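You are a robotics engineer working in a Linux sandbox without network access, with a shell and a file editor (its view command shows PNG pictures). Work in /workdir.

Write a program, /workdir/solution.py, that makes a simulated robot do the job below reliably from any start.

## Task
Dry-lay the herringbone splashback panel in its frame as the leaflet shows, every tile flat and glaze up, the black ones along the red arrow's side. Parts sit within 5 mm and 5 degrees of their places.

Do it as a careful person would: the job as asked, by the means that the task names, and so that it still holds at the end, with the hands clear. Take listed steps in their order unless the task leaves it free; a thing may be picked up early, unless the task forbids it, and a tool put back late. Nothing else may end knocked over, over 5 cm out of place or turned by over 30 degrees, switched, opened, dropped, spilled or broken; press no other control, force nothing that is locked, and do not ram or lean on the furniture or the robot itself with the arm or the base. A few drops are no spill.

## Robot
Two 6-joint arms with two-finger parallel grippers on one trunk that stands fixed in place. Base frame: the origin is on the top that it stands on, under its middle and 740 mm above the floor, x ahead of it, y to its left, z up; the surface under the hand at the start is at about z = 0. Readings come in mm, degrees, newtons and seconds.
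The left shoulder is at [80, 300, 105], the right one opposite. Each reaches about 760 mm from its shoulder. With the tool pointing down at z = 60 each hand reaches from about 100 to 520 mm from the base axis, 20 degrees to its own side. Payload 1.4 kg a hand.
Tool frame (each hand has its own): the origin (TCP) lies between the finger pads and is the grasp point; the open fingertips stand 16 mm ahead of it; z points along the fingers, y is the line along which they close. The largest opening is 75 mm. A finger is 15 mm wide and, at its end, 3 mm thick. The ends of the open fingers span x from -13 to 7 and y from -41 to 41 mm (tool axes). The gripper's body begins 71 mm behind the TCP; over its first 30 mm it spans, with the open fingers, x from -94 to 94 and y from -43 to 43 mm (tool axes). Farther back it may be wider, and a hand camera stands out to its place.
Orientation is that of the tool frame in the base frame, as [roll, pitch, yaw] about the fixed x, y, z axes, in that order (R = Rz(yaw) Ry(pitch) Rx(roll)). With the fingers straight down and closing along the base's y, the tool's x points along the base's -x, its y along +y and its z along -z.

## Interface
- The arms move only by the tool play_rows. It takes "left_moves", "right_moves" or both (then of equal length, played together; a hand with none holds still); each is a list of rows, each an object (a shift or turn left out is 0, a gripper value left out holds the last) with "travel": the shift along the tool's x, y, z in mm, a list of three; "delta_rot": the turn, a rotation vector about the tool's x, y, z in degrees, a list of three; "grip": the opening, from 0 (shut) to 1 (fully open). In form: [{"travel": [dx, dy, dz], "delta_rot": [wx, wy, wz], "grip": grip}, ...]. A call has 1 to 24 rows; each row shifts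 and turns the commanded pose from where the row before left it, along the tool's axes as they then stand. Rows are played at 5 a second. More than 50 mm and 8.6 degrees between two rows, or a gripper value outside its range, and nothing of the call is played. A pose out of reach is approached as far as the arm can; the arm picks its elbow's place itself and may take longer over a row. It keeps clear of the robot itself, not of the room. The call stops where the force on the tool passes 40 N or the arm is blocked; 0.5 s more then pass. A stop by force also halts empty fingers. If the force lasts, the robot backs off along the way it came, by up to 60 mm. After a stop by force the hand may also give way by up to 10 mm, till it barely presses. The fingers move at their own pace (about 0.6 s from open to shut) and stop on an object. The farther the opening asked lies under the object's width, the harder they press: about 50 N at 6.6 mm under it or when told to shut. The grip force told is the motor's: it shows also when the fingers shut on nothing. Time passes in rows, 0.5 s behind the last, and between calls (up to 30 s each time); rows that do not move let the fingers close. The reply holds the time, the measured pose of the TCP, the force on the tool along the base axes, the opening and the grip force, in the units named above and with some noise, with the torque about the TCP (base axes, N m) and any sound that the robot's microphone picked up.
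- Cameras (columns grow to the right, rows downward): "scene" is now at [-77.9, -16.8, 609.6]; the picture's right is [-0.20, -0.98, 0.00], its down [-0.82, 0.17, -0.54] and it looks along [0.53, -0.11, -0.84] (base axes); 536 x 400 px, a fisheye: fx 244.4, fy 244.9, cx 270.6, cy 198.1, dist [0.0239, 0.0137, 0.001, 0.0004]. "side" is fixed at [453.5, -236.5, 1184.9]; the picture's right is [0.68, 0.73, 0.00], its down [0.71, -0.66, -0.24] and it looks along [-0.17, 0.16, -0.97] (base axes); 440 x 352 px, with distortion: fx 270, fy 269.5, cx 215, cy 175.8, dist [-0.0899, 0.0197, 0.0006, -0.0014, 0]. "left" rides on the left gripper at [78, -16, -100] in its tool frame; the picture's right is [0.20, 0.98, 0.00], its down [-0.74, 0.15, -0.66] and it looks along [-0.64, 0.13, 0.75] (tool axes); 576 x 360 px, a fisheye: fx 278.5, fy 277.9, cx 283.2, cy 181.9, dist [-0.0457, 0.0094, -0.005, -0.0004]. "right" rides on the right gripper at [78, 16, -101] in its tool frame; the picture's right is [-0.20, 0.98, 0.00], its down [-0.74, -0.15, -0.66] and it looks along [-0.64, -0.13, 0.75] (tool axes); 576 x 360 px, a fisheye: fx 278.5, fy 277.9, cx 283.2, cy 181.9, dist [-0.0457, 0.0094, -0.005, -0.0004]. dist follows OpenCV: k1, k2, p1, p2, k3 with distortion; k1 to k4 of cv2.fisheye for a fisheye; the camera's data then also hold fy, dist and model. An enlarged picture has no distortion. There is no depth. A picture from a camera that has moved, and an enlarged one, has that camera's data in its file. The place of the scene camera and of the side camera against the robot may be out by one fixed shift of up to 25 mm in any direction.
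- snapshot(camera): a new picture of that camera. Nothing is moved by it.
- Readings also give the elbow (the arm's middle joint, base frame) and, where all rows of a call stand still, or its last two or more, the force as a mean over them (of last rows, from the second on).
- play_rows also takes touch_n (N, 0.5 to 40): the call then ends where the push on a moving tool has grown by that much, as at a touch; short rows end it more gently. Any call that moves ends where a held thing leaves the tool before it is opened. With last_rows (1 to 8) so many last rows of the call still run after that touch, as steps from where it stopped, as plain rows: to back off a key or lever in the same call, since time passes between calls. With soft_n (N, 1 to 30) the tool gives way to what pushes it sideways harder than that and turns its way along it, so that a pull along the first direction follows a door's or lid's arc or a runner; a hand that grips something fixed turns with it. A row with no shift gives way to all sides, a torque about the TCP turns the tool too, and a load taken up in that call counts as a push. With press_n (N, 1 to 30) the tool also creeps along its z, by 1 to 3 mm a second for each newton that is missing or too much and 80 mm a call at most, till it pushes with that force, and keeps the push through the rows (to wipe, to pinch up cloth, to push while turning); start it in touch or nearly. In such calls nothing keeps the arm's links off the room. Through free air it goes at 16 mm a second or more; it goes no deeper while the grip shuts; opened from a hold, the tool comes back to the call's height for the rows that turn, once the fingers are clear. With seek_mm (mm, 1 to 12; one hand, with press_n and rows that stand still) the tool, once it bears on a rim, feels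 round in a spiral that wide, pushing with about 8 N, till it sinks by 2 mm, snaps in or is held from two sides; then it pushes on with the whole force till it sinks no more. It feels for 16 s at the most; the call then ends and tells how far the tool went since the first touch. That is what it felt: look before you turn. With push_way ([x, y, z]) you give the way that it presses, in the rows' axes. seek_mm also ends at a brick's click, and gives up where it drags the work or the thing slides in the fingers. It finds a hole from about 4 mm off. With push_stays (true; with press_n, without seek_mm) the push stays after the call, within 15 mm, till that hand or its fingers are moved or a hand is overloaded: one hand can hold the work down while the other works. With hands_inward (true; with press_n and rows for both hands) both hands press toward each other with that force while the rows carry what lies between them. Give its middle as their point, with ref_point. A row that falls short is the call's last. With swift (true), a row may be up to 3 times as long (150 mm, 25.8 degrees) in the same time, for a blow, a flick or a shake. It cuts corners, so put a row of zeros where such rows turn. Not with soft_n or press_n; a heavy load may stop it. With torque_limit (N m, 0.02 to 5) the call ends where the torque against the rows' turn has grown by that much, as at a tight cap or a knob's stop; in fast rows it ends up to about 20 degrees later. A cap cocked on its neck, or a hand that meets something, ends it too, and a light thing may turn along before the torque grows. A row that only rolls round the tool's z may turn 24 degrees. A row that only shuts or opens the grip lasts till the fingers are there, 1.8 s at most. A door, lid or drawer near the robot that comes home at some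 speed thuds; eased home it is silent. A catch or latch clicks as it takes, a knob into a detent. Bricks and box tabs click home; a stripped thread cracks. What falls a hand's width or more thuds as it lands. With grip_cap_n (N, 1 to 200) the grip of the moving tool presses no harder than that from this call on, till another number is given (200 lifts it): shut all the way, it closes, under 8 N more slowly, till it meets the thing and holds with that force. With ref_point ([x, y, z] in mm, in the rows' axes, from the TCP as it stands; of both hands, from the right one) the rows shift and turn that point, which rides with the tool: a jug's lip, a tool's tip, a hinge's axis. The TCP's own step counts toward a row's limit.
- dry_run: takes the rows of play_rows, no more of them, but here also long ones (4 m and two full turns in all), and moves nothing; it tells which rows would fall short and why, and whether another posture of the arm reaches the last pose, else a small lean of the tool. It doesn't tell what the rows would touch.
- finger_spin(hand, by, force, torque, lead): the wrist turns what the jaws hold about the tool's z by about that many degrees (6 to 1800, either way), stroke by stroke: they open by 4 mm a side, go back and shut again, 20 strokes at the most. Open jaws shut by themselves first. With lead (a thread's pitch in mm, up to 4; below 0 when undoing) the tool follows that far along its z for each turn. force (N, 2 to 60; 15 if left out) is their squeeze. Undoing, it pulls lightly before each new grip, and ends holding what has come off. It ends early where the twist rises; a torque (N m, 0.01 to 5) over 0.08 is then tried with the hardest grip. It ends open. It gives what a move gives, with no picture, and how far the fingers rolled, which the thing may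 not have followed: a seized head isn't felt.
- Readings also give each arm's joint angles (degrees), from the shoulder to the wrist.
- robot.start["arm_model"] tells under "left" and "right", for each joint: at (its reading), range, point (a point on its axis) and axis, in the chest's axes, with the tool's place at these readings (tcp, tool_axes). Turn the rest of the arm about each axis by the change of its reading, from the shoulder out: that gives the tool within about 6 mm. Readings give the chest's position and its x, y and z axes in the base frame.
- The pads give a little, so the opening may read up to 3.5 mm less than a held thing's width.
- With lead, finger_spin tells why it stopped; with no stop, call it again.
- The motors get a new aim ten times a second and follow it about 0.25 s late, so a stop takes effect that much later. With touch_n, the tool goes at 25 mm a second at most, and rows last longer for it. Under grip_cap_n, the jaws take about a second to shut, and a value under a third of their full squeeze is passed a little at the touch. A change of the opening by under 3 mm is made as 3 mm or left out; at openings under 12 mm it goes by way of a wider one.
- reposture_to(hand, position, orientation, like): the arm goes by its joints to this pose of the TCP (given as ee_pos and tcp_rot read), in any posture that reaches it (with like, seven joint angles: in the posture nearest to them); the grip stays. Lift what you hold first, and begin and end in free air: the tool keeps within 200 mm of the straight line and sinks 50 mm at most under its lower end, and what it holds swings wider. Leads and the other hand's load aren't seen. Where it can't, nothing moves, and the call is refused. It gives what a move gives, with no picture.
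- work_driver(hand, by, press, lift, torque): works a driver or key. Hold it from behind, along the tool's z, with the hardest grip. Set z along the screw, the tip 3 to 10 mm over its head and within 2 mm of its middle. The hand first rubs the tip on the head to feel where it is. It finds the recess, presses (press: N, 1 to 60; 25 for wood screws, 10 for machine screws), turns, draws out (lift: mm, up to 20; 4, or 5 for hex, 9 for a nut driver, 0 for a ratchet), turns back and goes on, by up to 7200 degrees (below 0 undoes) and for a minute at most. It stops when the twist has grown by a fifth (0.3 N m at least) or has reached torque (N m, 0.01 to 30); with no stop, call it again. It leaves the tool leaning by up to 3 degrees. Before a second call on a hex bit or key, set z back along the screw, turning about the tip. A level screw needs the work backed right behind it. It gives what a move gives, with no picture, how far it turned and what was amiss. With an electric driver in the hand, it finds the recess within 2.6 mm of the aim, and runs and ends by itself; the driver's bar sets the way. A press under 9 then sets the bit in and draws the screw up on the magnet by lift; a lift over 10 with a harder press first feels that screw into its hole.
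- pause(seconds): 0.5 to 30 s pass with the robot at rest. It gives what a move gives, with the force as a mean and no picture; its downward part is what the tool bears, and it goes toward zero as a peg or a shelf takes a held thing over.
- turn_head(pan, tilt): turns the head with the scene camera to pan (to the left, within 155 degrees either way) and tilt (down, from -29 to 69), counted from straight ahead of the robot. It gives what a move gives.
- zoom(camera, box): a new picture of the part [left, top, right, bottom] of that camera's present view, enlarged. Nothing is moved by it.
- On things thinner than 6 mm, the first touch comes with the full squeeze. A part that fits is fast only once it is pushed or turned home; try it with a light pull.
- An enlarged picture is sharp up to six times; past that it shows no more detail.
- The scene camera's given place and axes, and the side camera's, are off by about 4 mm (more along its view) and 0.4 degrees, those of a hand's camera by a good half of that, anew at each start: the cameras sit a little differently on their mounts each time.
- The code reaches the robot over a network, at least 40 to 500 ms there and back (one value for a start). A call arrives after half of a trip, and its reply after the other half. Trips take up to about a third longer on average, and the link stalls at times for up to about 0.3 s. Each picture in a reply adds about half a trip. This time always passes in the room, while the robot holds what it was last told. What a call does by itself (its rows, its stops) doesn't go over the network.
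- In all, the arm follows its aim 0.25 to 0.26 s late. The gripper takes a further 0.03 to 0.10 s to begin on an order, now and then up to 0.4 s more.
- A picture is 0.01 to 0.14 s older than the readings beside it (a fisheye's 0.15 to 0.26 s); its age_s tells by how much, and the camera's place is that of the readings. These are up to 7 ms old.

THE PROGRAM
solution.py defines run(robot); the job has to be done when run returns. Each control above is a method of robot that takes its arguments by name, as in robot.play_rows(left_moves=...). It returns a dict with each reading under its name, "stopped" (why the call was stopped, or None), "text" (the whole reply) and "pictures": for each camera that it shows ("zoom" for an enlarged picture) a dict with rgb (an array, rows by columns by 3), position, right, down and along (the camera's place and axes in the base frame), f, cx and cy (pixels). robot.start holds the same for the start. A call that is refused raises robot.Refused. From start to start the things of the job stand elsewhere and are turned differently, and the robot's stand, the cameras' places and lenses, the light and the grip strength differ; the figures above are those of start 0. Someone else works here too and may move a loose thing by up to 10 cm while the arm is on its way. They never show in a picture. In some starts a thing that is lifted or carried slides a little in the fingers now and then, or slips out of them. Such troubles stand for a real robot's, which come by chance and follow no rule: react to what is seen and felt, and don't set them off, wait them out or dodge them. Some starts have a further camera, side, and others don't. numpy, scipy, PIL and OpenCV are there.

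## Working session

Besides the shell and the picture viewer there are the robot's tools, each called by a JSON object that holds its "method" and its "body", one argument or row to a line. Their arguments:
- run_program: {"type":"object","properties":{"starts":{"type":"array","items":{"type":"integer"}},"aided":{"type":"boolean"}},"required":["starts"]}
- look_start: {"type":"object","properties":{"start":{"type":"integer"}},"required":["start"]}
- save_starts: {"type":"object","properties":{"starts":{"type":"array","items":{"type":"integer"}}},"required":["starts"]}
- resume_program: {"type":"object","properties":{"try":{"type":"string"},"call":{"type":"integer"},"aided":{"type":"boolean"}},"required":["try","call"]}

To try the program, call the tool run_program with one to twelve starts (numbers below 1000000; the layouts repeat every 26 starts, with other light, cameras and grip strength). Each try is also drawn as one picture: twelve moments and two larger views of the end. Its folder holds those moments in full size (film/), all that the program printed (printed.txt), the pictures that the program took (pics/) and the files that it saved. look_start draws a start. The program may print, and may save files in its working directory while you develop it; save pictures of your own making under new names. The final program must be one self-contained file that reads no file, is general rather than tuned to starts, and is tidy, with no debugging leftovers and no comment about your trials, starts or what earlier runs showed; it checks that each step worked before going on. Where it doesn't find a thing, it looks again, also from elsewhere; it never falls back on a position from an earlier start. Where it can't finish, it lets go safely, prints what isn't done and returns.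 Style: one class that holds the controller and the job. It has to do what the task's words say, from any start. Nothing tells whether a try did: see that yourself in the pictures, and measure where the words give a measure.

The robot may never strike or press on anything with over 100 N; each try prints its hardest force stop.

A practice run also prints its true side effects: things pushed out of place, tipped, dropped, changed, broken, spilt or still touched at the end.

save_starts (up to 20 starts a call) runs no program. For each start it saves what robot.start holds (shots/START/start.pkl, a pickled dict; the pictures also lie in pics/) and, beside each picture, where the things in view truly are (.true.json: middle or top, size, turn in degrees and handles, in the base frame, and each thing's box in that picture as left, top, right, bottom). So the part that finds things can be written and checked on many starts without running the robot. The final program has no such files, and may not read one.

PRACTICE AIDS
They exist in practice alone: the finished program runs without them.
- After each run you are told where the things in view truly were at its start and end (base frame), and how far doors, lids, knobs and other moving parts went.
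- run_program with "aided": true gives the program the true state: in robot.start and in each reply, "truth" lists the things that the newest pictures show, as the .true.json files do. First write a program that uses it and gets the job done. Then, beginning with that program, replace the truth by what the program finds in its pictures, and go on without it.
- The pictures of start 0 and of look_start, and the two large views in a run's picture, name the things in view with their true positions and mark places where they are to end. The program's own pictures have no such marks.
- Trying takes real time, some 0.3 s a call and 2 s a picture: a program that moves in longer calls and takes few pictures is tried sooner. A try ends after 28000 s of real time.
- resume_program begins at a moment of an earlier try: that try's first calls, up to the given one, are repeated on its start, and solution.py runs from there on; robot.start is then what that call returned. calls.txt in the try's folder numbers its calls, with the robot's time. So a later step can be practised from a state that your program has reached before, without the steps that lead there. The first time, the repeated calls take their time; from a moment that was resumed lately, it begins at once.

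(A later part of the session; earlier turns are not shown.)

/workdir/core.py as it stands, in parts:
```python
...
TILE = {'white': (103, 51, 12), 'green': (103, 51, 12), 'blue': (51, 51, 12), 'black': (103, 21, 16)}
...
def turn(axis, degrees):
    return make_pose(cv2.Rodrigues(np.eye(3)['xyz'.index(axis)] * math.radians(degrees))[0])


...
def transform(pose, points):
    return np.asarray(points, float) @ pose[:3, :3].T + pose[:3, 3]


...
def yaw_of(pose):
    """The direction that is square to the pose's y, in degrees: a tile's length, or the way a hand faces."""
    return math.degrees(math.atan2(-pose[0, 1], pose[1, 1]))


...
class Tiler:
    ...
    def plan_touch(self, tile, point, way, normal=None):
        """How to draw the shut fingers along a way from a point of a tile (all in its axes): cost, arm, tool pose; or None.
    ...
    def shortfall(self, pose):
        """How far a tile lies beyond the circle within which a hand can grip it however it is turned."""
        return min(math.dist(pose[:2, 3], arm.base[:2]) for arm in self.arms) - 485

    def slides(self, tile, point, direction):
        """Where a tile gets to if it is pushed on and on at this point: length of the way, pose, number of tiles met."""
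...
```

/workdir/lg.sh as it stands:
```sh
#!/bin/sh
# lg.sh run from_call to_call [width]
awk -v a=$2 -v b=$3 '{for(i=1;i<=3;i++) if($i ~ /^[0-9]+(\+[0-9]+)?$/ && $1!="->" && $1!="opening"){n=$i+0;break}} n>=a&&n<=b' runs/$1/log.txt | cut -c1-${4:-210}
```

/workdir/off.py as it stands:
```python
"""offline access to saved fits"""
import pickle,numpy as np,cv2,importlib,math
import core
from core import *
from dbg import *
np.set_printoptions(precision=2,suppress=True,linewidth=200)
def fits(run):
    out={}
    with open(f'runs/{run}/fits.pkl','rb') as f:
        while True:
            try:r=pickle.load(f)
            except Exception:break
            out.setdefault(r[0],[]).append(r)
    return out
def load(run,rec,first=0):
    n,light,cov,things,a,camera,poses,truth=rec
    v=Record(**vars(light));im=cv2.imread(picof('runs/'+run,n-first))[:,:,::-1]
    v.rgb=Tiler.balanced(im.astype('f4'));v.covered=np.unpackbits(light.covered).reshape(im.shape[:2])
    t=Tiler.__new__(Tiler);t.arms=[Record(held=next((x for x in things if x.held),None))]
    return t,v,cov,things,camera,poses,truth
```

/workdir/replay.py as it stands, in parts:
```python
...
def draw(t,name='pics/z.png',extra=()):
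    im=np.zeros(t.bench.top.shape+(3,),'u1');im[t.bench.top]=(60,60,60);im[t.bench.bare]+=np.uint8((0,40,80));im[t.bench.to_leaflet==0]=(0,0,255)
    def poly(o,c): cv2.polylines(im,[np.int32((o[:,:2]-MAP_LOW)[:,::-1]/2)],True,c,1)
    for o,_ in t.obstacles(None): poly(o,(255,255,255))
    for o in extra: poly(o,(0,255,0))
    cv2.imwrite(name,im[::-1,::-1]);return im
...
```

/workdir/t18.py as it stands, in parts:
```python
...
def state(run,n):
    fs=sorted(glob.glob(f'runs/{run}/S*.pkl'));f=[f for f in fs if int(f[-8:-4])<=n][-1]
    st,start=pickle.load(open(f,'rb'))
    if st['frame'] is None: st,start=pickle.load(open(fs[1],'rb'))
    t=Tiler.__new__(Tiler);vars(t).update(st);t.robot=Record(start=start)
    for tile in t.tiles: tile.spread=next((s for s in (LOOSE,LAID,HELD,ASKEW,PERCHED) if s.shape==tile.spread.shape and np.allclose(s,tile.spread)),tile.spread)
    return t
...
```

{"method": "run_program", "body": {
  "starts": [12,24,25,4,6,7,8,9,10,11,13,14],
  "aided": true
}}

```text
start 12: the program ran to its end; ended at 1078 s after 947 calls; force stops 0; side effects: none; picture: runs/030_start12/film.png
truly, at the start (base frame, mm): black pencil tile middle [526.0, -263.0, 8.0], turned -106.0 degrees; black pencil tile middle [504.0, -486.0, 8.0], turned -149.0 degrees; black pencil tile middle [233.0, 210.0, 8.0], turned -100.0 degrees; square blue tile middle [504.0, -680.0, 6.0], turned 155.0 degrees; white tile middle [410.0, -774.0, 6.0], turned -159.0 degrees; white tile middle [369.0, -623.0, 6.0], turned -87.0 degrees; square blue tile middle [351.0, -486.0, 6.0], turned 130.0 degrees; green tile middle [594.0, 11.0, 6.0], turned -172.0 degrees; green tile middle [331.0, 12.0, 6.0], turned 53.0 degrees; green tile middle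 [53.0, 129.0, 6.0], turned 78.0 degrees; green tile middle [475.0, 214.0, 6.0], turned 47.0 degrees; white tile middle [109.0, -702.0, 6.0], turned -145.0 degrees; white tile middle [227.0, -579.0, 6.0], turned 0.0 degrees; white tile middle [222.0, -494.0, 6.0], turned 16.0 degrees; square blue tile middle [433.0, -19.0, 6.0], turned -118.0 degrees; square blue tile middle [368.0, 127.0, 6.0], turned -160.0 degrees
truly, at the end (base frame, mm): black pencil tile middle [425.0, -145.0, 17.0], turned 90.0 degrees; black pencil tile middle [425.0, -249.0, 17.0], turned -90.0 degrees; black pencil tile middle [425.0, -353.0, 17.0], turned 90.0 degrees; square blue tile middle [285.0, -379.0, 15.0], turned -180.0 degrees; white tile middle [362.0, -379.0, 15.0], turned -180.0 degrees; white tile middle [311.0, -327.0, 15.0], turned 0.0 degrees; square blue tile middle [388.0, -223.0, 15.0], turned 90.0 degrees; green tile middle [233.0, -354.0, 15.0], turned 90.0 degrees; green tile middle [388.0, -301.0, 15.0], turned 90.0 degrees; green tile middle [285.0, -198.0, 15.0], turned 91.0 degrees; green tile middle [233.0, -146.0, 15.0], turned -90.0 degrees; white tile middle [311.0, -120.0, 15.0], turned 0.0 degrees; white tile middle [362.0, -172.0, 15.0], turned 0.0 degrees; white tile middle [259.0, -276.0, 15.0], turned 0.0 degrees; square blue tile middle [388.0, -120.0, 15.0], turned -90.0 degrees; square blue tile middle [232.0, -224.0, 15.0], turned -180.0 degrees
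The panel is laid.
calls 947 time 1077.6 real 1031 done 17 {'the tile slipped out of the fingers': 3, 'the white tile is not where it was': 1, 'the fingers did not close on the blue tile': 1, 'the green tile is not where it was': 1}

start 24: the program ran to its end; ended at 469 s after 256 calls; force stops 0; side effects: none; picture: runs/030_start24/film.png
truly, at the start (base frame, mm): black pencil tile middle [442.0, 102.0, 8.0], turned 71.0 degrees; black pencil tile middle [87.0, -150.0, 8.0], turned 20.0 degrees; black pencil tile middle [657.0, 628.0, 8.0], turned -75.0 degrees; square blue tile middle [330.0, -161.0, 6.0], turned -152.0 degrees; white tile middle [190.0, 28.0, 6.0], turned 19.0 degrees; white tile middle [255.0, -77.0, 6.0], turned 16.0 degrees; square blue tile middle [355.0, 4.0, 6.0], turned 56.0 degrees; green tile middle [606.0, 416.0, 6.0], turned -55.0 degrees; green tile middle [556.0, 195.0, 6.0], turned -142.0 degrees; green tile middle [465.0, 726.0, 6.0], turned -44.0 degrees; green tile middle [524.0, 524.0, 6.0], turned -31.0 degrees; white tile middle [-125.0, 38.0, 6.0], turned 147.0 degrees; white tile middle [200.0, -217.0, 6.0], turned 127.0 degrees; white tile middle [44.0, 121.0, 6.0], turned -35.0 degrees; square blue tile middle [746.0, 375.0, 6.0], turned -107.0 degrees; square blue tile middle [618.0, 280.0, 6.0], turned -129.0 degrees
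truly, at the end (base frame, mm): black pencil tile middle [480.0, 234.0, 17.0], turned 45.0 degrees; black pencil tile middle [407.0, 161.0, 17.0], turned 45.0 degrees; black pencil tile middle [738.0, 459.0, 8.0], turned -74.0 degrees; square blue tile middle [330.0, -161.0, 6.0], turned -152.0 degrees; white tile middle [190.0, 28.0, 6.0], turned 19.0 degrees; white tile middle [255.0, -77.0, 6.0], turned 16.0 degrees; square blue tile middle [355.0, 4.0, 6.0], turned 56.0 degrees; green tile middle [606.0, 416.0, 6.0], turned -55.0 degrees; green tile middle [556.0, 195.0, 6.0], turned -142.0 degrees; green tile middle [465.0, 726.0, 6.0], turned -44.0 degrees; green tile middle [524.0, 524.0, 6.0], turned -31.0 degrees; white tile middle [-125.0, 38.0, 6.0], turned 147.0 degrees; white tile middle [200.0, -217.0, 6.0], turned 127.0 degrees; white tile middle [44.0, 121.0, 6.0], turned -35.0 degrees; square blue tile middle [746.0, 375.0, 6.0], turned -107.0 degrees; square blue tile middle [618.0, 280.0, 6.0], turned -129.0 degrees
Not done: black tile (column 5, row 1), blue tile (column 1, row 2), white tile (column 1, row 3), white tile (column 2, row 2), blue tile (column 3, row 2), green tile (column 4, row 2), green tile (column 3, row 3), green tile (column 2, row 4), green tile (column 1, row 5), white tile (column 4, row 4), white tile (column 5, row 3), white tile (column 6, row 2), blue tile (column 3, row 5), blue tile (column 6, row 4), green tile (column 5, row 5)
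calls 256 time 469.0 real 441 done 2 {'no black tile is within reach': 12}

start 25: the program ran to its end; ended at 1130 s after 1000 calls; force stops 0; side effects: none; picture: runs/030_start25/film.png
truly, at the start (base frame, mm): black pencil tile middle [513.0, -222.0, 8.0], turned -81.0 degrees; black pencil tile middle [259.0, -654.0, 8.0], turned -5.0 degrees; black pencil tile middle [292.0, 54.0, 8.0], turned -178.0 degrees; square blue tile middle [407.0, -749.0, 6.0], turned 124.0 degrees; white tile middle [370.0, -571.0, 6.0], turned -4.0 degrees; white tile middle [369.0, -467.0, 6.0], turned -13.0 degrees; square blue tile middle [479.0, -469.0, 6.0], turned -69.0 degrees; green tile middle [415.0, 228.0, 6.0], turned 15.0 degrees; green tile middle [447.0, 46.0, 6.0], turned 16.0 degrees; green tile middle [100.0, 163.0, 6.0], turned 13.0 degrees; green tile middle [303.0, -11.0, 6.0], turned -178.0 degrees; white tile middle [224.0, -755.0, 6.0], turned 78.0 degrees; white tile middle [655.0, -542.0, 6.0], turned -110.0 degrees; white tile middle [125.0, -463.0, 6.0], turned -140.0 degrees; square blue tile middle [566.0, 99.0, 6.0], turned -86.0 degrees; square blue tile middle [498.0, -110.0, 6.0], turned -81.0 degrees
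truly, at the end (base frame, mm): black pencil tile middle [425.0, -145.0, 17.0], turned -90.0 degrees; black pencil tile middle [425.0, -355.0, 17.0], turned 90.0 degrees; black pencil tile middle [425.0, -249.0, 17.0], turned -90.0 degrees; square blue tile middle [233.0, -223.0, 15.0], turned -90.0 degrees; white tile middle [362.0, -379.0, 15.0], turned 0.0 degrees; white tile middle [311.0, -120.0, 15.0], turned 0.0 degrees; square blue tile middle [388.0, -223.0, 15.0], turned 0.0 degrees; green tile middle [232.0, -145.0, 15.0], turned -90.0 degrees; green tile middle [284.0, -197.0, 15.0], turned 90.0 degrees; green tile middle [232.0, -354.0, 15.0], turned 90.0 degrees; green tile middle [388.0, -301.0, 15.0], turned -90.0 degrees; white tile middle [362.0, -172.0, 15.0], turned 180.0 degrees; white tile middle [259.0, -275.0, 15.0], turned 0.0 degrees; white tile middle [311.0, -327.0, 15.0], turned 180.0 degrees; square blue tile middle [285.0, -379.0, 15.0], turned 90.0 degrees; square blue tile middle [388.0, -120.0, 15.0], turned 180.0 degrees
The panel is laid.
calls 1000 time 1130.4 real 1104 done 17 {'the fingers did not get down beside the green ': 1}

start 4: the program ran to its end; ended at 847 s after 734 calls; force stops 0; side effects: none; picture: runs/030_start4/film.png
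truly, at the start (base frame, mm): black pencil tile middle [298.0, 25.0, 8.0], turned -10.0 degrees; black pencil tile middle [353.0, -712.0, 8.0], turned -23.0 degrees; black pencil tile middle [290.0, 108.0, 8.0], turned -16.0 degrees; square blue tile middle [519.0, -452.0, 6.0], turned -23.0 degrees; white tile middle [237.0, -567.0, 6.0], turned 124.0 degrees; white tile middle [417.0, -550.0, 6.0], turned 170.0 degrees; square blue tile middle [446.0, -373.0, 6.0], turned 12.0 degrees; green tile middle [409.0, 35.0, 6.0], turned -98.0 degrees; green tile middle [459.0, 254.0, 6.0], turned 37.0 degrees; green tile middle [260.0, 319.0, 6.0], turned 79.0 degrees; green tile middle [153.0, 93.0, 6.0], turned -12.0 degrees; white tile middle [1.0, -527.0, 6.0], turned 7.0 degrees; white tile middle [504.0, -657.0, 6.0], turned 169.0 degrees; white tile middle [191.0, -458.0, 6.0], turned 8.0 degrees; square blue tile middle [305.0, 211.0, 6.0], turned 102.0 degrees; square blue tile middle [536.0, 106.0, 6.0], turned 174.0 degrees
truly, at the end (base frame, mm): black pencil tile middle [375.0, -95.0, 17.0], turned 90.0 degrees; black pencil tile middle [375.0, -305.0, 17.0], turned -90.0 degrees; black pencil tile middle [375.0, -199.0, 17.0], turned 90.0 degrees; square blue tile middle [235.0, -330.0, 15.0], turned -180.0 degrees; white tile middle [261.0, -277.0, 15.0], turned -180.0 degrees; white tile middle [260.0, -70.0, 15.0], turned 180.0 degrees; square blue tile middle [338.0, -71.0, 15.0], turned 90.0 degrees; green tile middle [286.0, -199.0, 15.0], turned -90.0 degrees; green tile middle [183.0, -303.0, 15.0], turned -90.0 degrees; green tile middle [183.0, -96.0, 15.0], turned 90.0 degrees; green tile middle [338.0, -251.0, 15.0], turned -90.0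 degrees; white tile middle [312.0, -122.0, 15.0], turned 180.0 degrees; white tile middle [208.0, -226.0, 15.0], turned 180.0 degrees; white tile middle [312.0, -329.0, 15.0], turned 0.0 degrees; square blue tile middle [338.0, -173.0, 15.0], turned 90.0 degrees; square blue tile middle [182.0, -174.0, 15.0], turned 90.0 degrees
The panel is laid.
calls 734 time 846.6 real 825 done 17 {'the tile slipped out of the fingers': 2}

start 6: the program ran to its end; ended at 1580 s after 992 calls; force stops 0; side effects: none; picture: runs/030_start6/film.png
truly, at the start (base frame, mm): black pencil tile middle [500.0, -308.0, 8.0], turned -52.0 degrees; black pencil tile middle [276.0, -653.0, 8.0], turned -3.0 degrees; black pencil tile middle [422.0, 110.0, 8.0], turned -90.0 degrees; square blue tile middle [514.0, -718.0, 6.0], turned -55.0 degrees; white tile middle [370.0, -569.0, 6.0], turned -10.0 degrees; white tile middle [450.0, -480.0, 6.0], turned 7.0 degrees; square blue tile middle [523.0, -611.0, 6.0], turned -61.0 degrees; green tile middle [337.0, 122.0, 6.0], turned -22.0 degrees; green tile middle [452.0, -19.0, 6.0], turned 18.0 degrees; green tile middle [138.0, 94.0, 6.0], turned 168.0 degrees; green tile middle [235.0, 268.0, 6.0], turned 178.0 degrees; white tile middle [169.0, -691.0, 6.0], turned 84.0 degrees; white tile middle [102.0, -490.0, 6.0], turned 156.0 degrees; white tile middle [237.0, -502.0, 6.0], turned -14.0 degrees; square blue tile middle [569.0, 74.0, 6.0], turned 141.0 degrees; square blue tile middle [389.0, 274.0, 6.0], turned -28.0 degrees
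truly, at the end (base frame, mm): black pencil tile middle [425.0, -145.0, 17.0], turned 90.0 degrees; black pencil tile middle [425.0, -353.0, 17.0], turned 90.0 degrees; black pencil tile middle [425.0, -249.0, 17.0], turned 90.0 degrees; square blue tile middle [514.0, -718.0, 6.0], turned -55.0 degrees; white tile middle [362.0, -172.0, 15.0], turned 0.0 degrees; white tile middle [310.0, -120.0, 15.0], turned 0.0 degrees; square blue tile middle [388.0, -120.0, 15.0], turned 0.0 degrees; green tile middle [284.0, -198.0, 15.0], turned -90.0 degrees; green tile middle [337.0, -250.0, 15.0], turned 90.0 degrees; green tile middle [388.0, -303.0, 15.0], turned 90.0 degrees; green tile middle [232.0, -146.0, 15.0], turned -89.0 degrees; white tile middle [259.0, -277.0, 15.0], turned -180.0 degrees; white tile middle [163.0, -431.0, 17.0], turned -145.0 degrees; white tile middle [310.0, -330.0, 15.0], turned 0.0 degrees; square blue tile middle [569.0, 74.0, 6.0], turned 141.0 degrees; square blue tile middle [388.0, -224.0, 15.0], turned 180.0 degrees
Not done: black tile (column 3, row 1), white tile (column 6, row 2), blue tile (column 3, row 5), blue tile (column 6, row 4), green tile (column 5, row 5)
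calls 992 time 1579.8 real 1311 done 12 {'the left arm did not get where it was sent': 23, 'the tile slipped out of the fingers': 3, 'the black tile does not go into its place': 1, 'the black tile is not where it was': 1}

start 7: the program ran to its end; ended at 815 s after 690 calls; force stops 0; side effects: none; picture: runs/030_start7/film.png
truly, at the start (base frame, mm): black pencil tile middle [235.0, 66.0, 8.0], turned -128.0 degrees; black pencil tile middle [259.0, -234.0, 8.0], turned -159.0 degrees; black pencil tile middle [386.0, 718.0, 8.0], turned 50.0 degrees; square blue tile middle [264.0, -143.0, 6.0], turned 95.0 degrees; white tile middle [361.0, 27.0, 6.0], turned -178.0 degrees; white tile middle [503.0, -25.0, 6.0], turned -25.0 degrees; square blue tile middle [394.0, -128.0, 6.0], turned 51.0 degrees; green tile middle [310.0, 544.0, 6.0], turned -118.0 degrees; green tile middle [578.0, 576.0, 6.0], turned -140.0 degrees; green tile middle [246.0, 758.0, 6.0], turned 89.0 degrees; green tile middle [62.0, 679.0, 6.0], turned 58.0 degrees; white tile middle [133.0, -90.0, 6.0], turned 90.0 degrees; white tile middle [285.0, -54.0, 6.0], turned 10.0 degrees; white tile middle [124.0, 46.0, 6.0], turned 180.0 degrees; square blue tile middle [442.0, 414.0, 6.0], turned 95.0 degrees; square blue tile middle [162.0, 581.0, 6.0], turned 82.0 degrees
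truly, at the end (base frame, mm): black pencil tile middle [375.0, 404.0, 17.0], turned 90.0 degrees; black pencil tile middle [374.0, 300.0, 17.0], turned -90.0 degrees; black pencil tile middle [375.0, 196.0, 17.0], turned -90.0 degrees; square blue tile middle [182.0, 327.0, 15.0], turned 0.0 degrees; white tile middle [312.0, 379.0, 15.0], turned -180.0 degrees; white tile middle [312.0, 172.0, 15.0], turned 0.0 degrees; square blue tile middle [235.0, 170.0, 15.0], turned -90.0 degrees; green tile middle [182.0, 404.0, 15.0], turned -89.0 degrees; green tile middle [234.0, 352.0, 15.0], turned 90.0 degrees; green tile middle [286.0, 301.0, 15.0], turned -90.0 degrees; green tile middle [338.0, 250.0, 15.0], turned -90.0 degrees; white tile middle [260.0, 224.0, 15.0], turned -180.0 degrees; white tile middle [208.0, 275.0, 15.0], turned 0.0 degrees; white tile middle [261.0, 430.0, 15.0], turned -180.0 degrees; square blue tile middle [338.0, 431.0, 15.0], turned 90.0 degrees; square blue tile middle [337.0, 327.0, 15.0], turned 0.0 degrees
The panel is laid.
calls 690 time 815.4 real 804 done 17 {}

start 8: the program ran to its end; ended at 1341 s after 1057 calls; force stops 0; side effects: none; picture: runs/030_start8/film.png
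truly, at the start (base frame, mm): black pencil tile middle [474.0, -304.0, 8.0], turned 88.0 degrees; black pencil tile middle [445.0, -618.0, 8.0], turned -82.0 degrees; black pencil tile middle [350.0, 226.0, 8.0], turned -146.0 degrees; square blue tile middle [502.0, -421.0, 6.0], turned -105.0 degrees; white tile middle [354.0, -581.0, 6.0], turned 4.0 degrees; white tile middle [367.0, -457.0, 6.0], turned 3.0 degrees; square blue tile middle [622.0, -461.0, 6.0], turned 99.0 degrees; green tile middle [487.0, 241.0, 6.0], turned -31.0 degrees; green tile middle [464.0, 23.0, 6.0], turned -2.0 degrees; green tile middle [115.0, 143.0, 6.0], turned -159.0 degrees; green tile middle [130.0, -106.0, 6.0], turned -90.0 degrees; white tile middle [365.0, -724.0, 6.0], turned -67.0 degrees; white tile middle [94.0, -645.0, 6.0], turned 107.0 degrees; white tile middle [112.0, -508.0, 6.0], turned -139.0 degrees; square blue tile middle [486.0, 100.0, 6.0], turned -164.0 degrees; square blue tile middle [267.0, -27.0, 6.0], turned 82.0 degrees
truly, at the end (base frame, mm): black pencil tile middle [425.0, -249.0, 17.0], turned -90.0 degrees; black pencil tile middle [425.0, -145.0, 17.0], turned 90.0 degrees; black pencil tile middle [425.0, -354.0, 17.0], turned -90.0 degrees; square blue tile middle [388.0, -223.0, 15.0], turned 0.0 degrees; white tile middle [311.0, -120.0, 15.0], turned 0.0 degrees; white tile middle [362.0, -172.0, 15.0], turned 0.0 degrees; square blue tile middle [285.0, -380.0, 15.0], turned 90.0 degrees; green tile middle [233.0, -353.0, 15.0], turned 90.0 degrees; green tile middle [233.0, -145.0, 15.0], turned -90.0 degrees; green tile middle [337.0, -249.0, 15.0], turned -90.0 degrees; green tile middle [388.0, -301.0, 15.0], turned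 -90.0 degrees; white tile middle [311.0, -327.0, 15.0], turned 0.0 degrees; white tile middle [259.0, -275.0, 15.0], turned -180.0 degrees; white tile middle [362.0, -378.0, 15.0], turned 0.0 degrees; square blue tile middle [233.0, -224.0, 15.0], turned 90.0 degrees; square blue tile middle [388.0, -119.0, 15.0], turned 90.0 degrees
Not done: green tile (column 4, row 2), green tile (column 2, row 4)
calls 1057 time 1341.2 real 1241 done 15 {'the left arm did not get where it was sent': 20, 'the tile slipped out of the fingers': 1, 'no green tile is within reach': 1, 'the right arm did not get where it was sent': 1}

start 9: the program ran to its end; ended at 1137 s after 764 calls; force stops 1, the hardest at 40 N; side effects: none; picture: runs/030_start9/film.png
truly, at the start (base frame, mm): black pencil tile middle [161.0, 194.0, 8.0], turned -88.0 degrees; black pencil tile middle [394.0, -240.0, 8.0], turned -178.0 degrees; black pencil tile middle [94.0, 664.0, 8.0], turned -133.0 degrees; square blue tile middle [521.0, -187.0, 6.0], turned 148.0 degrees; white tile middle [384.0, -68.0, 6.0], turned -15.0 degrees; white tile middle [351.0, 31.0, 6.0], turned 10.0 degrees; square blue tile middle [582.0, -105.0, 6.0], turned 77.0 degrees; green tile middle [408.0, 703.0, 6.0], turned -22.0 degrees; green tile middle [365.0, 482.0, 6.0], turned -136.0 degrees; green tile middle [241.0, 645.0, 6.0], turned 2.0 degrees; green tile middle [213.0, 569.0, 6.0], turned 1.0 degrees; white tile middle [190.0, -225.0, 6.0], turned -91.0 degrees; white tile middle [223.0, -65.0, 6.0], turned 19.0 degrees; white tile middle [181.0, 35.0, 6.0], turned 179.0 degrees; square blue tile middle [535.0, 576.0, 6.0], turned -54.0 degrees; square blue tile middle [496.0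, 454.0, 6.0], turned 125.0 degrees
truly, at the end (base frame, mm): black pencil tile middle [425.0, 355.0, 17.0], turned 90.0 degrees; black pencil tile middle [425.0, 251.0, 17.0], turned -90.0 degrees; black pencil tile middle [425.0, 148.0, 17.0], turned 90.0 degrees; square blue tile middle [388.0, 276.0, 15.0], turned 0.0 degrees; white tile middle [311.0, 172.0, 15.0], turned 0.0 degrees; white tile middle [311.0, 380.0, 15.0], turned 0.0 degrees; square blue tile middle [285.0, 120.0, 15.0], turned -180.0 degrees; green tile middle [232.0, 147.0, 15.0], turned 90.0 degrees; green tile middle [388.0, 199.0, 15.0], turned 90.0 degrees; green tile middle [232.0, 354.0, 15.0], turned 90.0 degrees; green tile middle [284.0, 302.0, 15.0], turned -90.0 degrees; white tile middle [362.0, 121.0, 15.0], turned -180.0 degrees; white tile middle [362.0, 328.0, 15.0], turned -180.0 degrees; white tile middle [259.0, 224.0, 15.0], turned 180.0 degrees; square blue tile middle [233.0, 276.0, 15.0], turned 90.0 degrees; square blue tile middle [388.0, 380.0, 15.0], turned -180.0 degrees
The panel is laid.
calls 764 time 1136.8 real 1005 done 17 {'the right arm did not get where it was sent': 1}

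start 10: the program ran to its end; ended at 1554 s after 1014 calls; force stops 0; side effects: none; picture: runs/030_start10/film.png
truly, at the start (base frame, mm): black pencil tile middle [480.0, -162.0, 8.0], turned 90.0 degrees; black pencil tile middle [239.0, -460.0, 8.0], turned -167.0 degrees; black pencil tile middle [497.0, 51.0, 8.0], turned -122.0 degrees; square blue tile middle [507.0, -630.0, 6.0], turned -125.0 degrees; white tile middle [382.0, -481.0, 6.0], turned -26.0 degrees; white tile middle [128.0, -754.0, 6.0], turned -57.0 degrees; square blue tile middle [504.0, -271.0, 6.0], turned 69.0 degrees; green tile middle [377.0, 57.0, 6.0], turned 1.0 degrees; green tile middle [362.0, -24.0, 6.0], turned 2.0 degrees; green tile middle [257.0, 211.0, 6.0], turned -143.0 degrees; green tile middle [189.0, 61.0, 6.0], turned 2.0 degrees; white tile middle [301.0, -726.0, 6.0], turned 88.0 degrees; white tile middle [86.0, -498.0, 6.0], turned -37.0 degrees; white tile middle [550.0, -520.0, 6.0], turned 29.0 degrees; square blue tile middle [425.0, 239.0, 6.0], turned 156.0 degrees; square blue tile middle [584.0, 157.0, 6.0], turned 142.0 degrees
truly, at the end (base frame, mm): black pencil tile middle [425.0, -145.0, 17.0], turned 90.0 degrees; black pencil tile middle [424.0, -354.0, 17.0], turned 90.0 degrees; black pencil tile middle [422.0, -250.0, 17.0], turned 91.0 degrees; square blue tile middle [230.0, -223.0, 15.0], turned 90.0 degrees; white tile middle [311.0, -119.0, 15.0], turned 0.0 degrees; white tile middle [309.0, -328.0, 15.0], turned 1.0 degrees; square blue tile middle [388.0, -120.0, 15.0], turned 0.0 degrees; green tile middle [230.0, -146.0, 15.0], turned -90.0 degrees; green tile middle [386.0, -302.0, 15.0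], turned -89.0 degrees; green tile middle [232.0, -353.0, 15.0], turned 91.0 degrees; green tile middle [282.0, -197.0, 15.0], turned 90.0 degrees; white tile middle [257.0, -275.0, 15.0], turned -180.0 degrees; white tile middle [362.0, -171.0, 15.0], turned 0.0 degrees; white tile middle [362.0, -379.0, 15.0], turned 0.0 degrees; square blue tile middle [385.0, -224.0, 15.0], turned -89.0 degrees; square blue tile middle [284.0, -380.0, 15.0], turned -90.0 degrees
Not done: black tile (column 1, row 1), black tile (column 3, row 1), green tile (column 2, row 4)
calls 1014 time 1553.6 real 1427 done 14 {'the fingers did not close on the black tile': 4, 'the black tile is not where it was': 1}

start 11: the program ran to its end; ended at 899 s after 701 calls; force stops 0; side effects: none; picture: runs/030_start11/film.png
truly, at the start (base frame, mm): black pencil tile middle [503.0, 270.0, 8.0], turned 130.0 degrees; black pencil tile middle [493.0, -181.0, 8.0], turned 120.0 degrees; black pencil tile middle [228.0, 711.0, 8.0], turned -86.0 degrees; square blue tile middle [323.0, -248.0, 6.0], turned 119.0 degrees; white tile middle [488.0, -37.0, 6.0], turned 1.0 degrees; white tile middle [303.0, -109.0, 6.0], turned 106.0 degrees; square blue tile middle [515.0, 159.0, 6.0], turned 55.0 degrees; green tile middle [355.0, 558.0, 6.0], turned 1.0 degrees; green tile middle [448.0, 488.0, 6.0], turned 0.0 degrees; green tile middle [360.0, 655.0, 6.0], turned 93.0 degrees; green tile middle [237.0, 534.0, 6.0], turned -104.0 degrees; white tile middle [85.0, -136.0, 6.0], turned -132.0 degrees; white tile middle [244.0, 20.0, 6.0], turned 87.0 degrees; white tile middle [118.0, 129.0, 6.0], turned -101.0 degrees; square blue tile middle [501.0, 680.0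, 6.0], turned 179.0 degrees; square blue tile middle [472.0, 582.0, 6.0], turned 103.0 degrees
truly, at the end (base frame, mm): black pencil tile middle [425.0, 355.0, 17.0], turned -90.0 degrees; black pencil tile middle [425.0, 251.0, 17.0], turned 90.0 degrees; black pencil tile middle [425.0, 148.0, 17.0], turned 90.0 degrees; square blue tile middle [233.0, 276.0, 15.0], turned -180.0 degrees; white tile middle [362.0, 120.0, 15.0], turned 0.0 degrees; white tile middle [311.0, 173.0, 15.0], turned -180.0 degrees; square blue tile middle [388.0, 380.0, 15.0], turned 180.0 degrees; green tile middle [232.0, 146.0, 15.0], turned -90.0 degrees; green tile middle [388.0, 198.0, 15.0], turned -90.0 degrees; green tile middle [285.0, 303.0, 15.0], turned -90.0 degrees; green tile middle [337.0, 251.0, 15.0], turned -90.0 degrees; white tile middle [259.0, 225.0, 15.0], turned 0.0 degrees; white tile middle [362.0, 329.0, 15.0], turned 180.0 degrees; white tile middle [311.0, 381.0, 15.0], turned 0.0 degrees; square blue tile middle [285.0, 120.0, 15.0], turned -180.0 degrees; square blue tile middle [388.0, 276.0, 15.0], turned -180.0 degrees
The panel is laid.
calls 701 time 899.1 real 876 done 17 {}

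start 13: the program ran to its end; ended at 1198 s after 809 calls; force stops 0; side effects: none; picture: runs/030_start13/film.png
truly, at the start (base frame, mm): black pencil tile middle [491.0, -351.0, 8.0], turned -81.0 degrees; black pencil tile middle [447.0, -680.0, 8.0], turned -9.0 degrees; black pencil tile middle [503.0, 47.0, 8.0], turned 162.0 degrees; square blue tile middle [507.0, -470.0, 6.0], turned -15.0 degrees; white tile middle [372.0, -568.0, 6.0], turned -1.0 degrees; white tile middle [404.0, -489.0, 6.0], turned -176.0 degrees; square blue tile middle [486.0, -568.0, 6.0], turned -164.0 degrees; green tile middle [366.0, 49.0, 6.0], turned 0.0 degrees; green tile middle [582.0, 168.0, 6.0], turned -21.0 degrees; green tile middle [190.0, 150.0, 6.0], turned 10.0 degrees; green tile middle [201.0, 72.0, 6.0], turned -1.0 degrees; white tile middle [242.0, -719.0, 6.0], turned -177.0 degrees; white tile middle [245.0, -572.0, 6.0], turned -7.0 degrees; white tile middle [126.0, -424.0, 6.0], turned 45.0 degrees; square blue tile middle [197.0, 272.0, 6.0], turned -138.0 degrees; square blue tile middle [494.0, -206.0, 6.0], turned 67.0 degrees
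truly, at the end (base frame, mm): black pencil tile middle [425.0, -145.0, 17.0], turned 90.0 degrees; black pencil tile middle [425.0, -353.0, 17.0], turned 90.0 degrees; black pencil tile middle [425.0, -249.0, 17.0], turned -90.0 degrees; square blue tile middle [388.0, -120.0, 15.0], turned 90.0 degrees; white tile middle [362.0, -171.0, 15.0], turned 0.0 degrees; white tile middle [311.0, -119.0, 15.0], turned 180.0 degrees; square blue tile middle [233.0, -224.0, 15.0], turned -90.0 degrees; green tile middle [233.0, -146.0, 15.0], turned 90.0 degrees; green tile middle [232.0, -354.0, 15.0], turned -90.0 degrees; green tile middle [285.0, -198.0, 15.0], turned 90.0 degrees; green tile middle [337.0, -249.0, 15.0], turned 90.0 degrees; white tile middle [311.0, -327.0, 15.0], turned -180.0 degrees; white tile middle [259.0, -276.0, 15.0], turned 1.0 degrees; white tile middle [362.0, -378.0, 15.0], turned 180.0 degrees; square blue tile middle [285.0, -380.0, 15.0], turned 90.0 degrees; square blue tile middle [388.0, -223.0, 15.0], turned 0.0 degrees
The panel is laid.
calls 809 time 1197.9 real 1073 done 17 {'the black tile does not go into its place': 1, 'the blue tile is not where it was': 1}

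start 14: the program ran to its end; ended at 1476 s after 886 calls; force stops 0; side effects: none; picture: runs/030_start14/film.png
truly, at the start (base frame, mm): black pencil tile middle [507.0, -173.0, 8.0], turned -94.0 degrees; black pencil tile middle [542.0, -491.0, 8.0], turned 0.0 degrees; black pencil tile middle [554.0, 381.0, 8.0], turned -112.0 degrees; square blue tile middle [478.0, -280.0, 6.0], turned -82.0 degrees; white tile middle [363.0, -392.0, 6.0], turned -5.0 degrees; white tile middle [323.0, -306.0, 6.0], turned -172.0 degrees; square blue tile middle [521.0, -400.0, 6.0], turned -57.0 degrees; green tile middle [377.0, 289.0, 6.0], turned 31.0 degrees; green tile middle [285.0, 189.0, 6.0], turned 8.0 degrees; green tile middle [272.0, 301.0, 6.0], turned -84.0 degrees; green tile middle [382.0, 435.0, 6.0], turned -137.0 degrees; white tile middle [182.0, -397.0, 6.0], turned -11.0 degrees; white tile middle [145.0, -175.0, 6.0], turned -86.0 degrees; white tile middle [355.0, -539.0, 6.0], turned -60.0 degrees; square blue tile middle [578.0, 235.0, 6.0], turned 179.0 degrees; square blue tile middle [467.0, 163.0, 6.0], turned 156.0 degrees
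truly, at the end (base frame, mm): black pencil tile middle [425.0, 55.0, 17.0], turned -90.0 degrees; black pencil tile middle [425.0, -49.0, 17.0], turned 90.0 degrees; black pencil tile middle [425.0, -153.0, 17.0], turned 90.0 degrees; square blue tile middle [388.0, -24.0, 15.0], turned 180.0 degrees; white tile middle [259.0, -75.0, 15.0], turned 0.0 degrees; white tile middle [362.0, 28.0, 15.0], turned -180.0 degrees; square blue tile middle [233.0, -24.0, 15.0], turned 90.0 degrees; green tile middle [337.0, -51.0, 15.0], turned -90.0 degrees; green tile middle [388.0, -102.0, 15.0], turned -90.0 degrees; green tile middle [285.0, 2.0, 15.0], turned -90.0 degrees; green tile middle [233.0, 54.0, 15.0], turned 90.0 degrees; white tile middle [362.0, -180.0, 15.0], turned 0.0 degrees; white tile middle [311.0, 80.0, 15.0], turned 180.0 degrees; white tile middle [311.0, -128.0, 15.0], turned 0.0 degrees; square blue tile middle [285.0, -180.0, 15.0], turned -90.0 degrees; square blue tile middle [388.0, 80.0, 15.0], turned -90.0 degrees
The panel is laid.
calls 886 time 1475.9 real 1244 done 17 {'the fingers did not get down beside the green ': 1, 'the tile has turned in the fingers': 1, 'the left arm did not get where it was sent': 1}
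```

```bash
cd /workdir && grep -n -E "TROUBLE|CRASH|^drag|^===|!!" runs/030_start24/log.txt | cut -c1-200 | head -24; echo; grep -E "TROUBLE|CRASH|!!" runs/030_start6/log.txt | cut -c1-230 | head -24
```

```text
1:=== 2 t=2 black tile (column 1, row 1)
29:=== 43 t=72 black tile (column 3, row 1)
51:=== 70 t=110 black tile (column 5, row 1)
52:drag 70 left black(656.8,617.2,0.0|105.3) (74.1,6.0,12.8|16.8) [-100.    0.    0.] False
56:=== 87 t=142 black tile (column 5, row 1)
61:drag 94 left black(700.6,534.6,-0.0|104.1) (101.1,6.3,12.8|-169.8) [-77.3  20.7   0. ] False
65:=== 112 t=194 black tile (column 5, row 1)
70:drag 119 left black(706.5,523.5,0.0|103.6) (100.8,6.3,12.8|-170.4) [-86.6  50.    0. ] False
74:=== 137 t=245 black tile (column 5, row 1)
79:drag 142 left black(706.6,523.4,-0.0|103.6) (100.8,6.3,12.8|-170.4) [-100.    0.    0.] False
83:=== 160 t=294 black tile (column 5, row 1)
88:TROUBLE 165 black tile (column 5, row 1) no black tile is within reach
89:=== 165 t=306 black tile (column 5, row 1)
94:TROUBLE 174 black tile (column 5, row 1) no black tile is within reach
95:=== 174 t=319 black tile (column 5, row 1)
100:TROUBLE 182 black tile (column 5, row 1) no black tile is within reach
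101:=== 182 t=335 black tile (column 5, row 1)
106:TROUBLE 190 black tile (column 5, row 1) no black tile is within reach
107:=== 190 t=347 black tile (column 5, row 1)
112:TROUBLE 198 black tile (column 5, row 1) no black tile is within reach
113:=== 198 t=360 black tile (column 5, row 1)
118:TROUBLE 206 black tile (column 5, row 1) no black tile is within reach
119:=== 206 t=375 black tile (column 5, row 1)
124:TROUBLE 214 black tile (column 5, row 1) no black tile is within reach

   !! 94 stopped in row 3 (right hand): the held thing left the tool; the commanded pose is now the measured one []
TROUBLE 94 black tile (column 3, row 1) the tile slipped out of the fingers
TROUBLE 209 black tile (column 5, row 1) the black tile does not go into its place
TROUBLE 236 black tile (column 5, row 1) the black tile is not where it was
   !! 258 stopped in row 1 (right hand): the held thing left the tool; the commanded pose is now the measured one []
TROUBLE 258 black tile (column 5, row 1) the tile slipped out of the fingers
   !! 496 None [('right hand out of reach,', "row 2 (row 2: the arm would meet the robot's body; short by 3.0 mm and 0.0 degrees)")]
   !! 503 None [('right hand out of reach,', "row 1 (row 1: the arm would meet the robot's body; short by 3.0 mm and 0.0 degrees)")]
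   !! 504 None [('right hand out of reach,', "row 2 (row 2: the arm would meet the robot's body; short by 3.0 mm and 0.0 degrees)")]
TROUBLE 504 green tile (column 3, row 3) the fingers did not get down beside the green tile
   !! 671 stopped in row 5 (right hand): the held thing left the tool; the commanded pose is now the measured one []
TROUBLE 671 white tile (column 5, row 3) the tile slipped out of the fingers
TROUBLE 740 search no free way for the right arm
   !! 754 stopped in row 8 (left hand): the arm was blocked (forearm on the robot's body); the commanded pose is now the measured one []
   !! 755 None [('left hand out of reach, ', "row 1 (row 1: the arm would meet the robot's body; short by 7.0 mm and 0.0 degrees)")]
   !! 756 None [('left hand out of reach, ', "row 1 (row 1: the arm would meet the robot's body; short by 22.0 mm and 3.0 degrees)")]
TROUBLE 756 search the left arm did not get where it was sent
   !! 762 stopped in row 4 (left hand): the arm was blocked; the commanded pose is now the measured one []
TROUBLE 792 white tile (column 6, row 2) no white tile is within reach
   !! 827 None [('right hand out of reach,', "row 1 (row 1: the arm would meet the robot's body; short by 12.0 mm and 3.0 degrees)")]
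   !! 828 None [('right hand out of reach,', "row 1 (row 1: the arm would meet the robot's body; short by 22.0 mm and 5.0 degrees)")]
   !! 829 None [('right hand out of reach,', "row 1 (row 1: the arm would meet the robot's body; short by 22.0 mm and 6.0 degrees)")]
TROUBLE 829 search the right arm did not get where it was sent
   !! 863 None [('left hand out of reach, ', "row 2 (row 2: the arm would meet the robot's body; short by 11.0 mm and 4.0 degrees)")]
```

```bash
cd /workdir && ./lg.sh 030_start24 70 166 200 | cut -c1-200 | grep -v "^ *->" | head -50
```

```text
    look 70 l tr=1 d[-0.0 -0.6 -0.2|-0.1 0.1 -0.1] sd[0.4 0.5 0.5] n=246/296 foc=0.52 (404.9,151.4,9.4|44.6) moved[0.2 0.7 -0.0|-0.0 -0.0 0.1] est-true [-2.1 -9.6  0.4] -0.4 off[0.9 1.1 0.0|-0.0 0.0 -
=== 70 t=110 black tile (column 5, row 1)
drag 70 left black(656.8,617.2,0.0|105.3) (74.1,6.0,12.8|16.8) [-100.    0.    0.] False
  look 72 l tr=1 d[-0.3 -0.8 1.2|-0.3 -0.2 -0.1] sd[2.8 2.4 1.1] n=56/56 foc=1.00 (658.0,619.3,-0.0|105.2) moved[1.2 2.1 -0.0|0.0 0.0 -0.1] est-true [ 1.  -8.7 -0. ] 0.2
  settle 73+1 ok=1 miss[0.7 -1.8 -1.4|-0.2 0.1 -0.2] lead[ 1.5 -1.1 -3.7]
  settle 74+1 ok=1 miss[0.3 -0.5 -0.7|0.0 -0.2 -0.1] lead[ 1.8 -1.6 -4.4]
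=== 87 t=142 black tile (column 5, row 1)
find_lost 89 left
  look 94 l tr=1 d[-0.3 -0.5 2.3|-0.7 -0.0 -0.2] sd[2.  1.8 0.6] n=158/158
  sup fra0.00 gre1.00 gre0.00 gre1.00 blu0.00 blu1.00
drag 94 left black(700.6,534.6,-0.0|104.1) (101.1,6.3,12.8|-169.8) [-77.3  20.7   0. ] False
  look 97 l tr=0 d[-0.4 -1.3 0.1|-0.1 0.0 -0.2] sd[2.5 2.3 1.9] n=10/10 foc=0.00 (700.6,534.6,-0.0|104.1) moved[0.0 0.0 0.0|0.0 0.0 0.0] est-true [ -1.4 -10.4  -0. ] -0.9
  settle 98+1 ok=1 miss[1.0 -0.8 0.8|0.1 -0.2 -0.2] lead[-0.4  2.2 -1.8]
  settle 99+2 ok=1 miss[-0.9 -1.0 -1.4|-0.2 0.5 0.2] lead[-1.8  0.6 -5.3]
=== 112 t=194 black tile (column 5, row 1)
find_lost 114 left
  look 119 l tr=1 d[-1.1 -0.2 -0.4|-0.7 0.4 -0.1] sd[1.9 1.8 0.6] n=157/157
  sup fra0.00 gre1.00 gre0.00 gre1.00 blu1.00
drag 119 left black(706.5,523.5,0.0|103.6) (100.8,6.3,12.8|-170.4) [-86.6  50.    0. ] False
  look 122 l tr=0 d[0.0 -0.9 0.4|-0.2 -0.0 -0.0] sd[2.4 2.2 1.8] n=11/11 foc=0.00 (706.5,523.5,0.0|103.6) moved[0.0 0.0 0.0|0.0 0.0 0.0] est-true [ -0.5 -10.5   0. ] -1.4
  settle 123+1 ok=1 miss[0.4 -0.1 0.9|0.1 -0.3 -0.0] lead[1.  2.7 0.2]
  settle 124+2 ok=1 miss[-1.0 -1.3 -1.0|0.1 0.2 -0.2] lead[-1.8  1.6 -2.7]
=== 137 t=245 black tile (column 5, row 1)
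find_lost 139 left
  look 142 l tr=1 d[0.1 0.2 2.0|-0.5 -0.1 -0.0] sd[1.9 1.8 0.6] n=152/152
  sup fra0.00 gre1.00 gre0.00 gre1.00 blu0.00 blu1.00
drag 142 left black(706.6,523.4,-0.0|103.6) (100.8,6.3,12.8|-170.4) [-100.    0.    0.] False
  look 145 l tr=0 d[-0.3 -0.7 0.1|-0.1 0.0 -0.0] sd[2.4 2.2 1.7] n=9/9 foc=0.00 (706.6,523.4,-0.0|103.6) moved[0.0 0.0 0.0|0.0 0.0 0.0] est-true [ -0.4 -10.6  -0. ] -1.4
  settle 146+1 ok=1 miss[-0.6 -0.2 -1.9|0.0 0.2 0.2] lead[ 1.1  2.  -1.6]
  settle 147+2 ok=1 miss[-0.8 -0.9 -1.6|0.2 0.3 -0.1] lead[-0.4  0.4 -5.5]
=== 160 t=294 black tile (column 5, row 1)
find_lost 162 left
  look 165 l tr=1 d[0.1 0.1 1.7|-0.5 -0.1 -0.1] sd[1.7 1.6 0.6] n=158/158
  sup fra0.00 gre1.00 gre0.25 gre1.00 blu0.00 blu1.00
TROUBLE 165 black tile (column 5, row 1) no black tile is within reach
=== 165 t=306 black tile (column 5, row 1)
survey 165
```

```bash
cd /workdir && cat > t31.py <<'E'
from t18 import *
from replay import draw
import time
def P(p): return f'({p[0,3]:.0f},{p[1,3]:.0f}|{yaw_of(p):.0f})'
t=state('030_start24',70)
x=[x for x in t.tiles if x.kind=='black' and x.slot is None][0]
print(P(x.pose),t.shortfall(x.pose), t.arms[0].error[:13])
length,width,height=TILE['black']
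for angle in (0,90,180,270):
  for part in (0,.55,-.55,.85,-.85):
    point = turn('z', angle)[:3, :3] @ [-1, part, 1] * [length / 2, width / 2, 2.5]
    normal=-turn('z', angle)[:3, 0]
    d=-normal
    sl=list(t.slides(x,point,d))
    tc=t.plan_touch(x,point,50*d,normal)
    w=transform(x.pose,point)
    print(angle,part,round(math.dist(w[:2],t.arms[0].base[:2])),[(a,round(t.shortfall(g)),m) for a,g,m in sl],tc and round(tc[0]))
im=draw(t);cv2.imwrite('pics/z.png',im[::-1,::-1])
E
python3 t31.py
```

```text
(657,617|105) 190.7999975906381 [ 0.    0.    0.    0.    0.02 -0.08 -0.    0.    0.    0.    0.28 -4.02  0.18]
0 0 666 [(20, 195, 0), (40, 201, 0), (60, 207, 0), (80, 213, 0), (100, 220, 0)] 42
0 0.55 661 [(20, 197, 0), (40, 204, 0), (60, 211, 0), (80, 219, 0), (100, 228, 0)] 41
0 -0.55 672 [(20, 194, 0), (40, 198, 0), (60, 202, 0), (80, 206, 0), (100, 210, 0)] 42
0 0.85 658 [(20, 197, 0), (40, 205, 0), (60, 213, 0), (80, 222, 0), (100, 232, 0)] 39
0 -0.85 675 [(20, 193, 0), (40, 196, 0), (60, 199, 0), (80, 202, 0), (100, 204, 0)] 42
90 0 686 [(20, 171, 0), (40, 152, 0), (60, 132, 0), (80, 113, 0), (100, 94, 0)] None
90 0.55 680 [(20, 177, 0), (40, 164, 0), (60, 150, 0), (80, 135, 0), (100, 120, 0)] None
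90 -0.55 693 [(20, 176, 0), (40, 163, 0), (60, 149, 0), (80, 135, 0), (100, 121, 0)] None
90 0.85 678 [(20, 181, 0), (40, 171, 0), (60, 160, 0), (80, 147, 0), (100, 133, 0)] None
90 -0.85 697 [(20, 180, 0), (40, 170, 0), (60, 160, 0), (80, 150, 0), (100, 137, 0)] None
180 0 689 [(20, 187, 0), (40, 183, 0), (60, 180, 0), (80, 178, 0), (100, 176, 0)] 50
180 0.55 695 [(20, 185, 0), (40, 180, 0), (60, 175, 0), (80, 171, 0), (100, 166, 0)] 51
180 -0.55 683 [(20, 188, 0), (40, 186, 0), (60, 185, 0), (80, 185, 0), (100, 186, 0)] 49
180 0.85 698 [(20, 185, 0), (40, 179, 0), (60, 173, 0), (80, 167, 0), (100, 162, 0)] 51
180 -0.85 680 [(20, 189, 0), (40, 188, 0), (60, 188, 0), (80, 189, 0), (100, 191, 0)] 47
270 0 666 [(20, 210, 0), (40, 230, 0), (60, 249, 0), (80, 269, 0), (100, 289, 0)] 50
270 0.55 672 [(20, 204, 0), (40, 218, 0), (60, 232, 0), (80, 246, 0), (100, 262, 0)] 50
270 -0.55 660 [(20, 205, 0), (40, 219, 0), (60, 233, 0), (80, 246, 0), (100, 261, 0)] 46
270 0.85 677 [(20, 201, 0), (40, 211, 0), (60, 222, 0), (80, 234, 0), (100, 249, 0)] 50
270 -0.85 657 [(20, 201, 0), (40, 211, 0), (60, 221, 0), (80, 232, 0), (100, 245, 0)] 46
```

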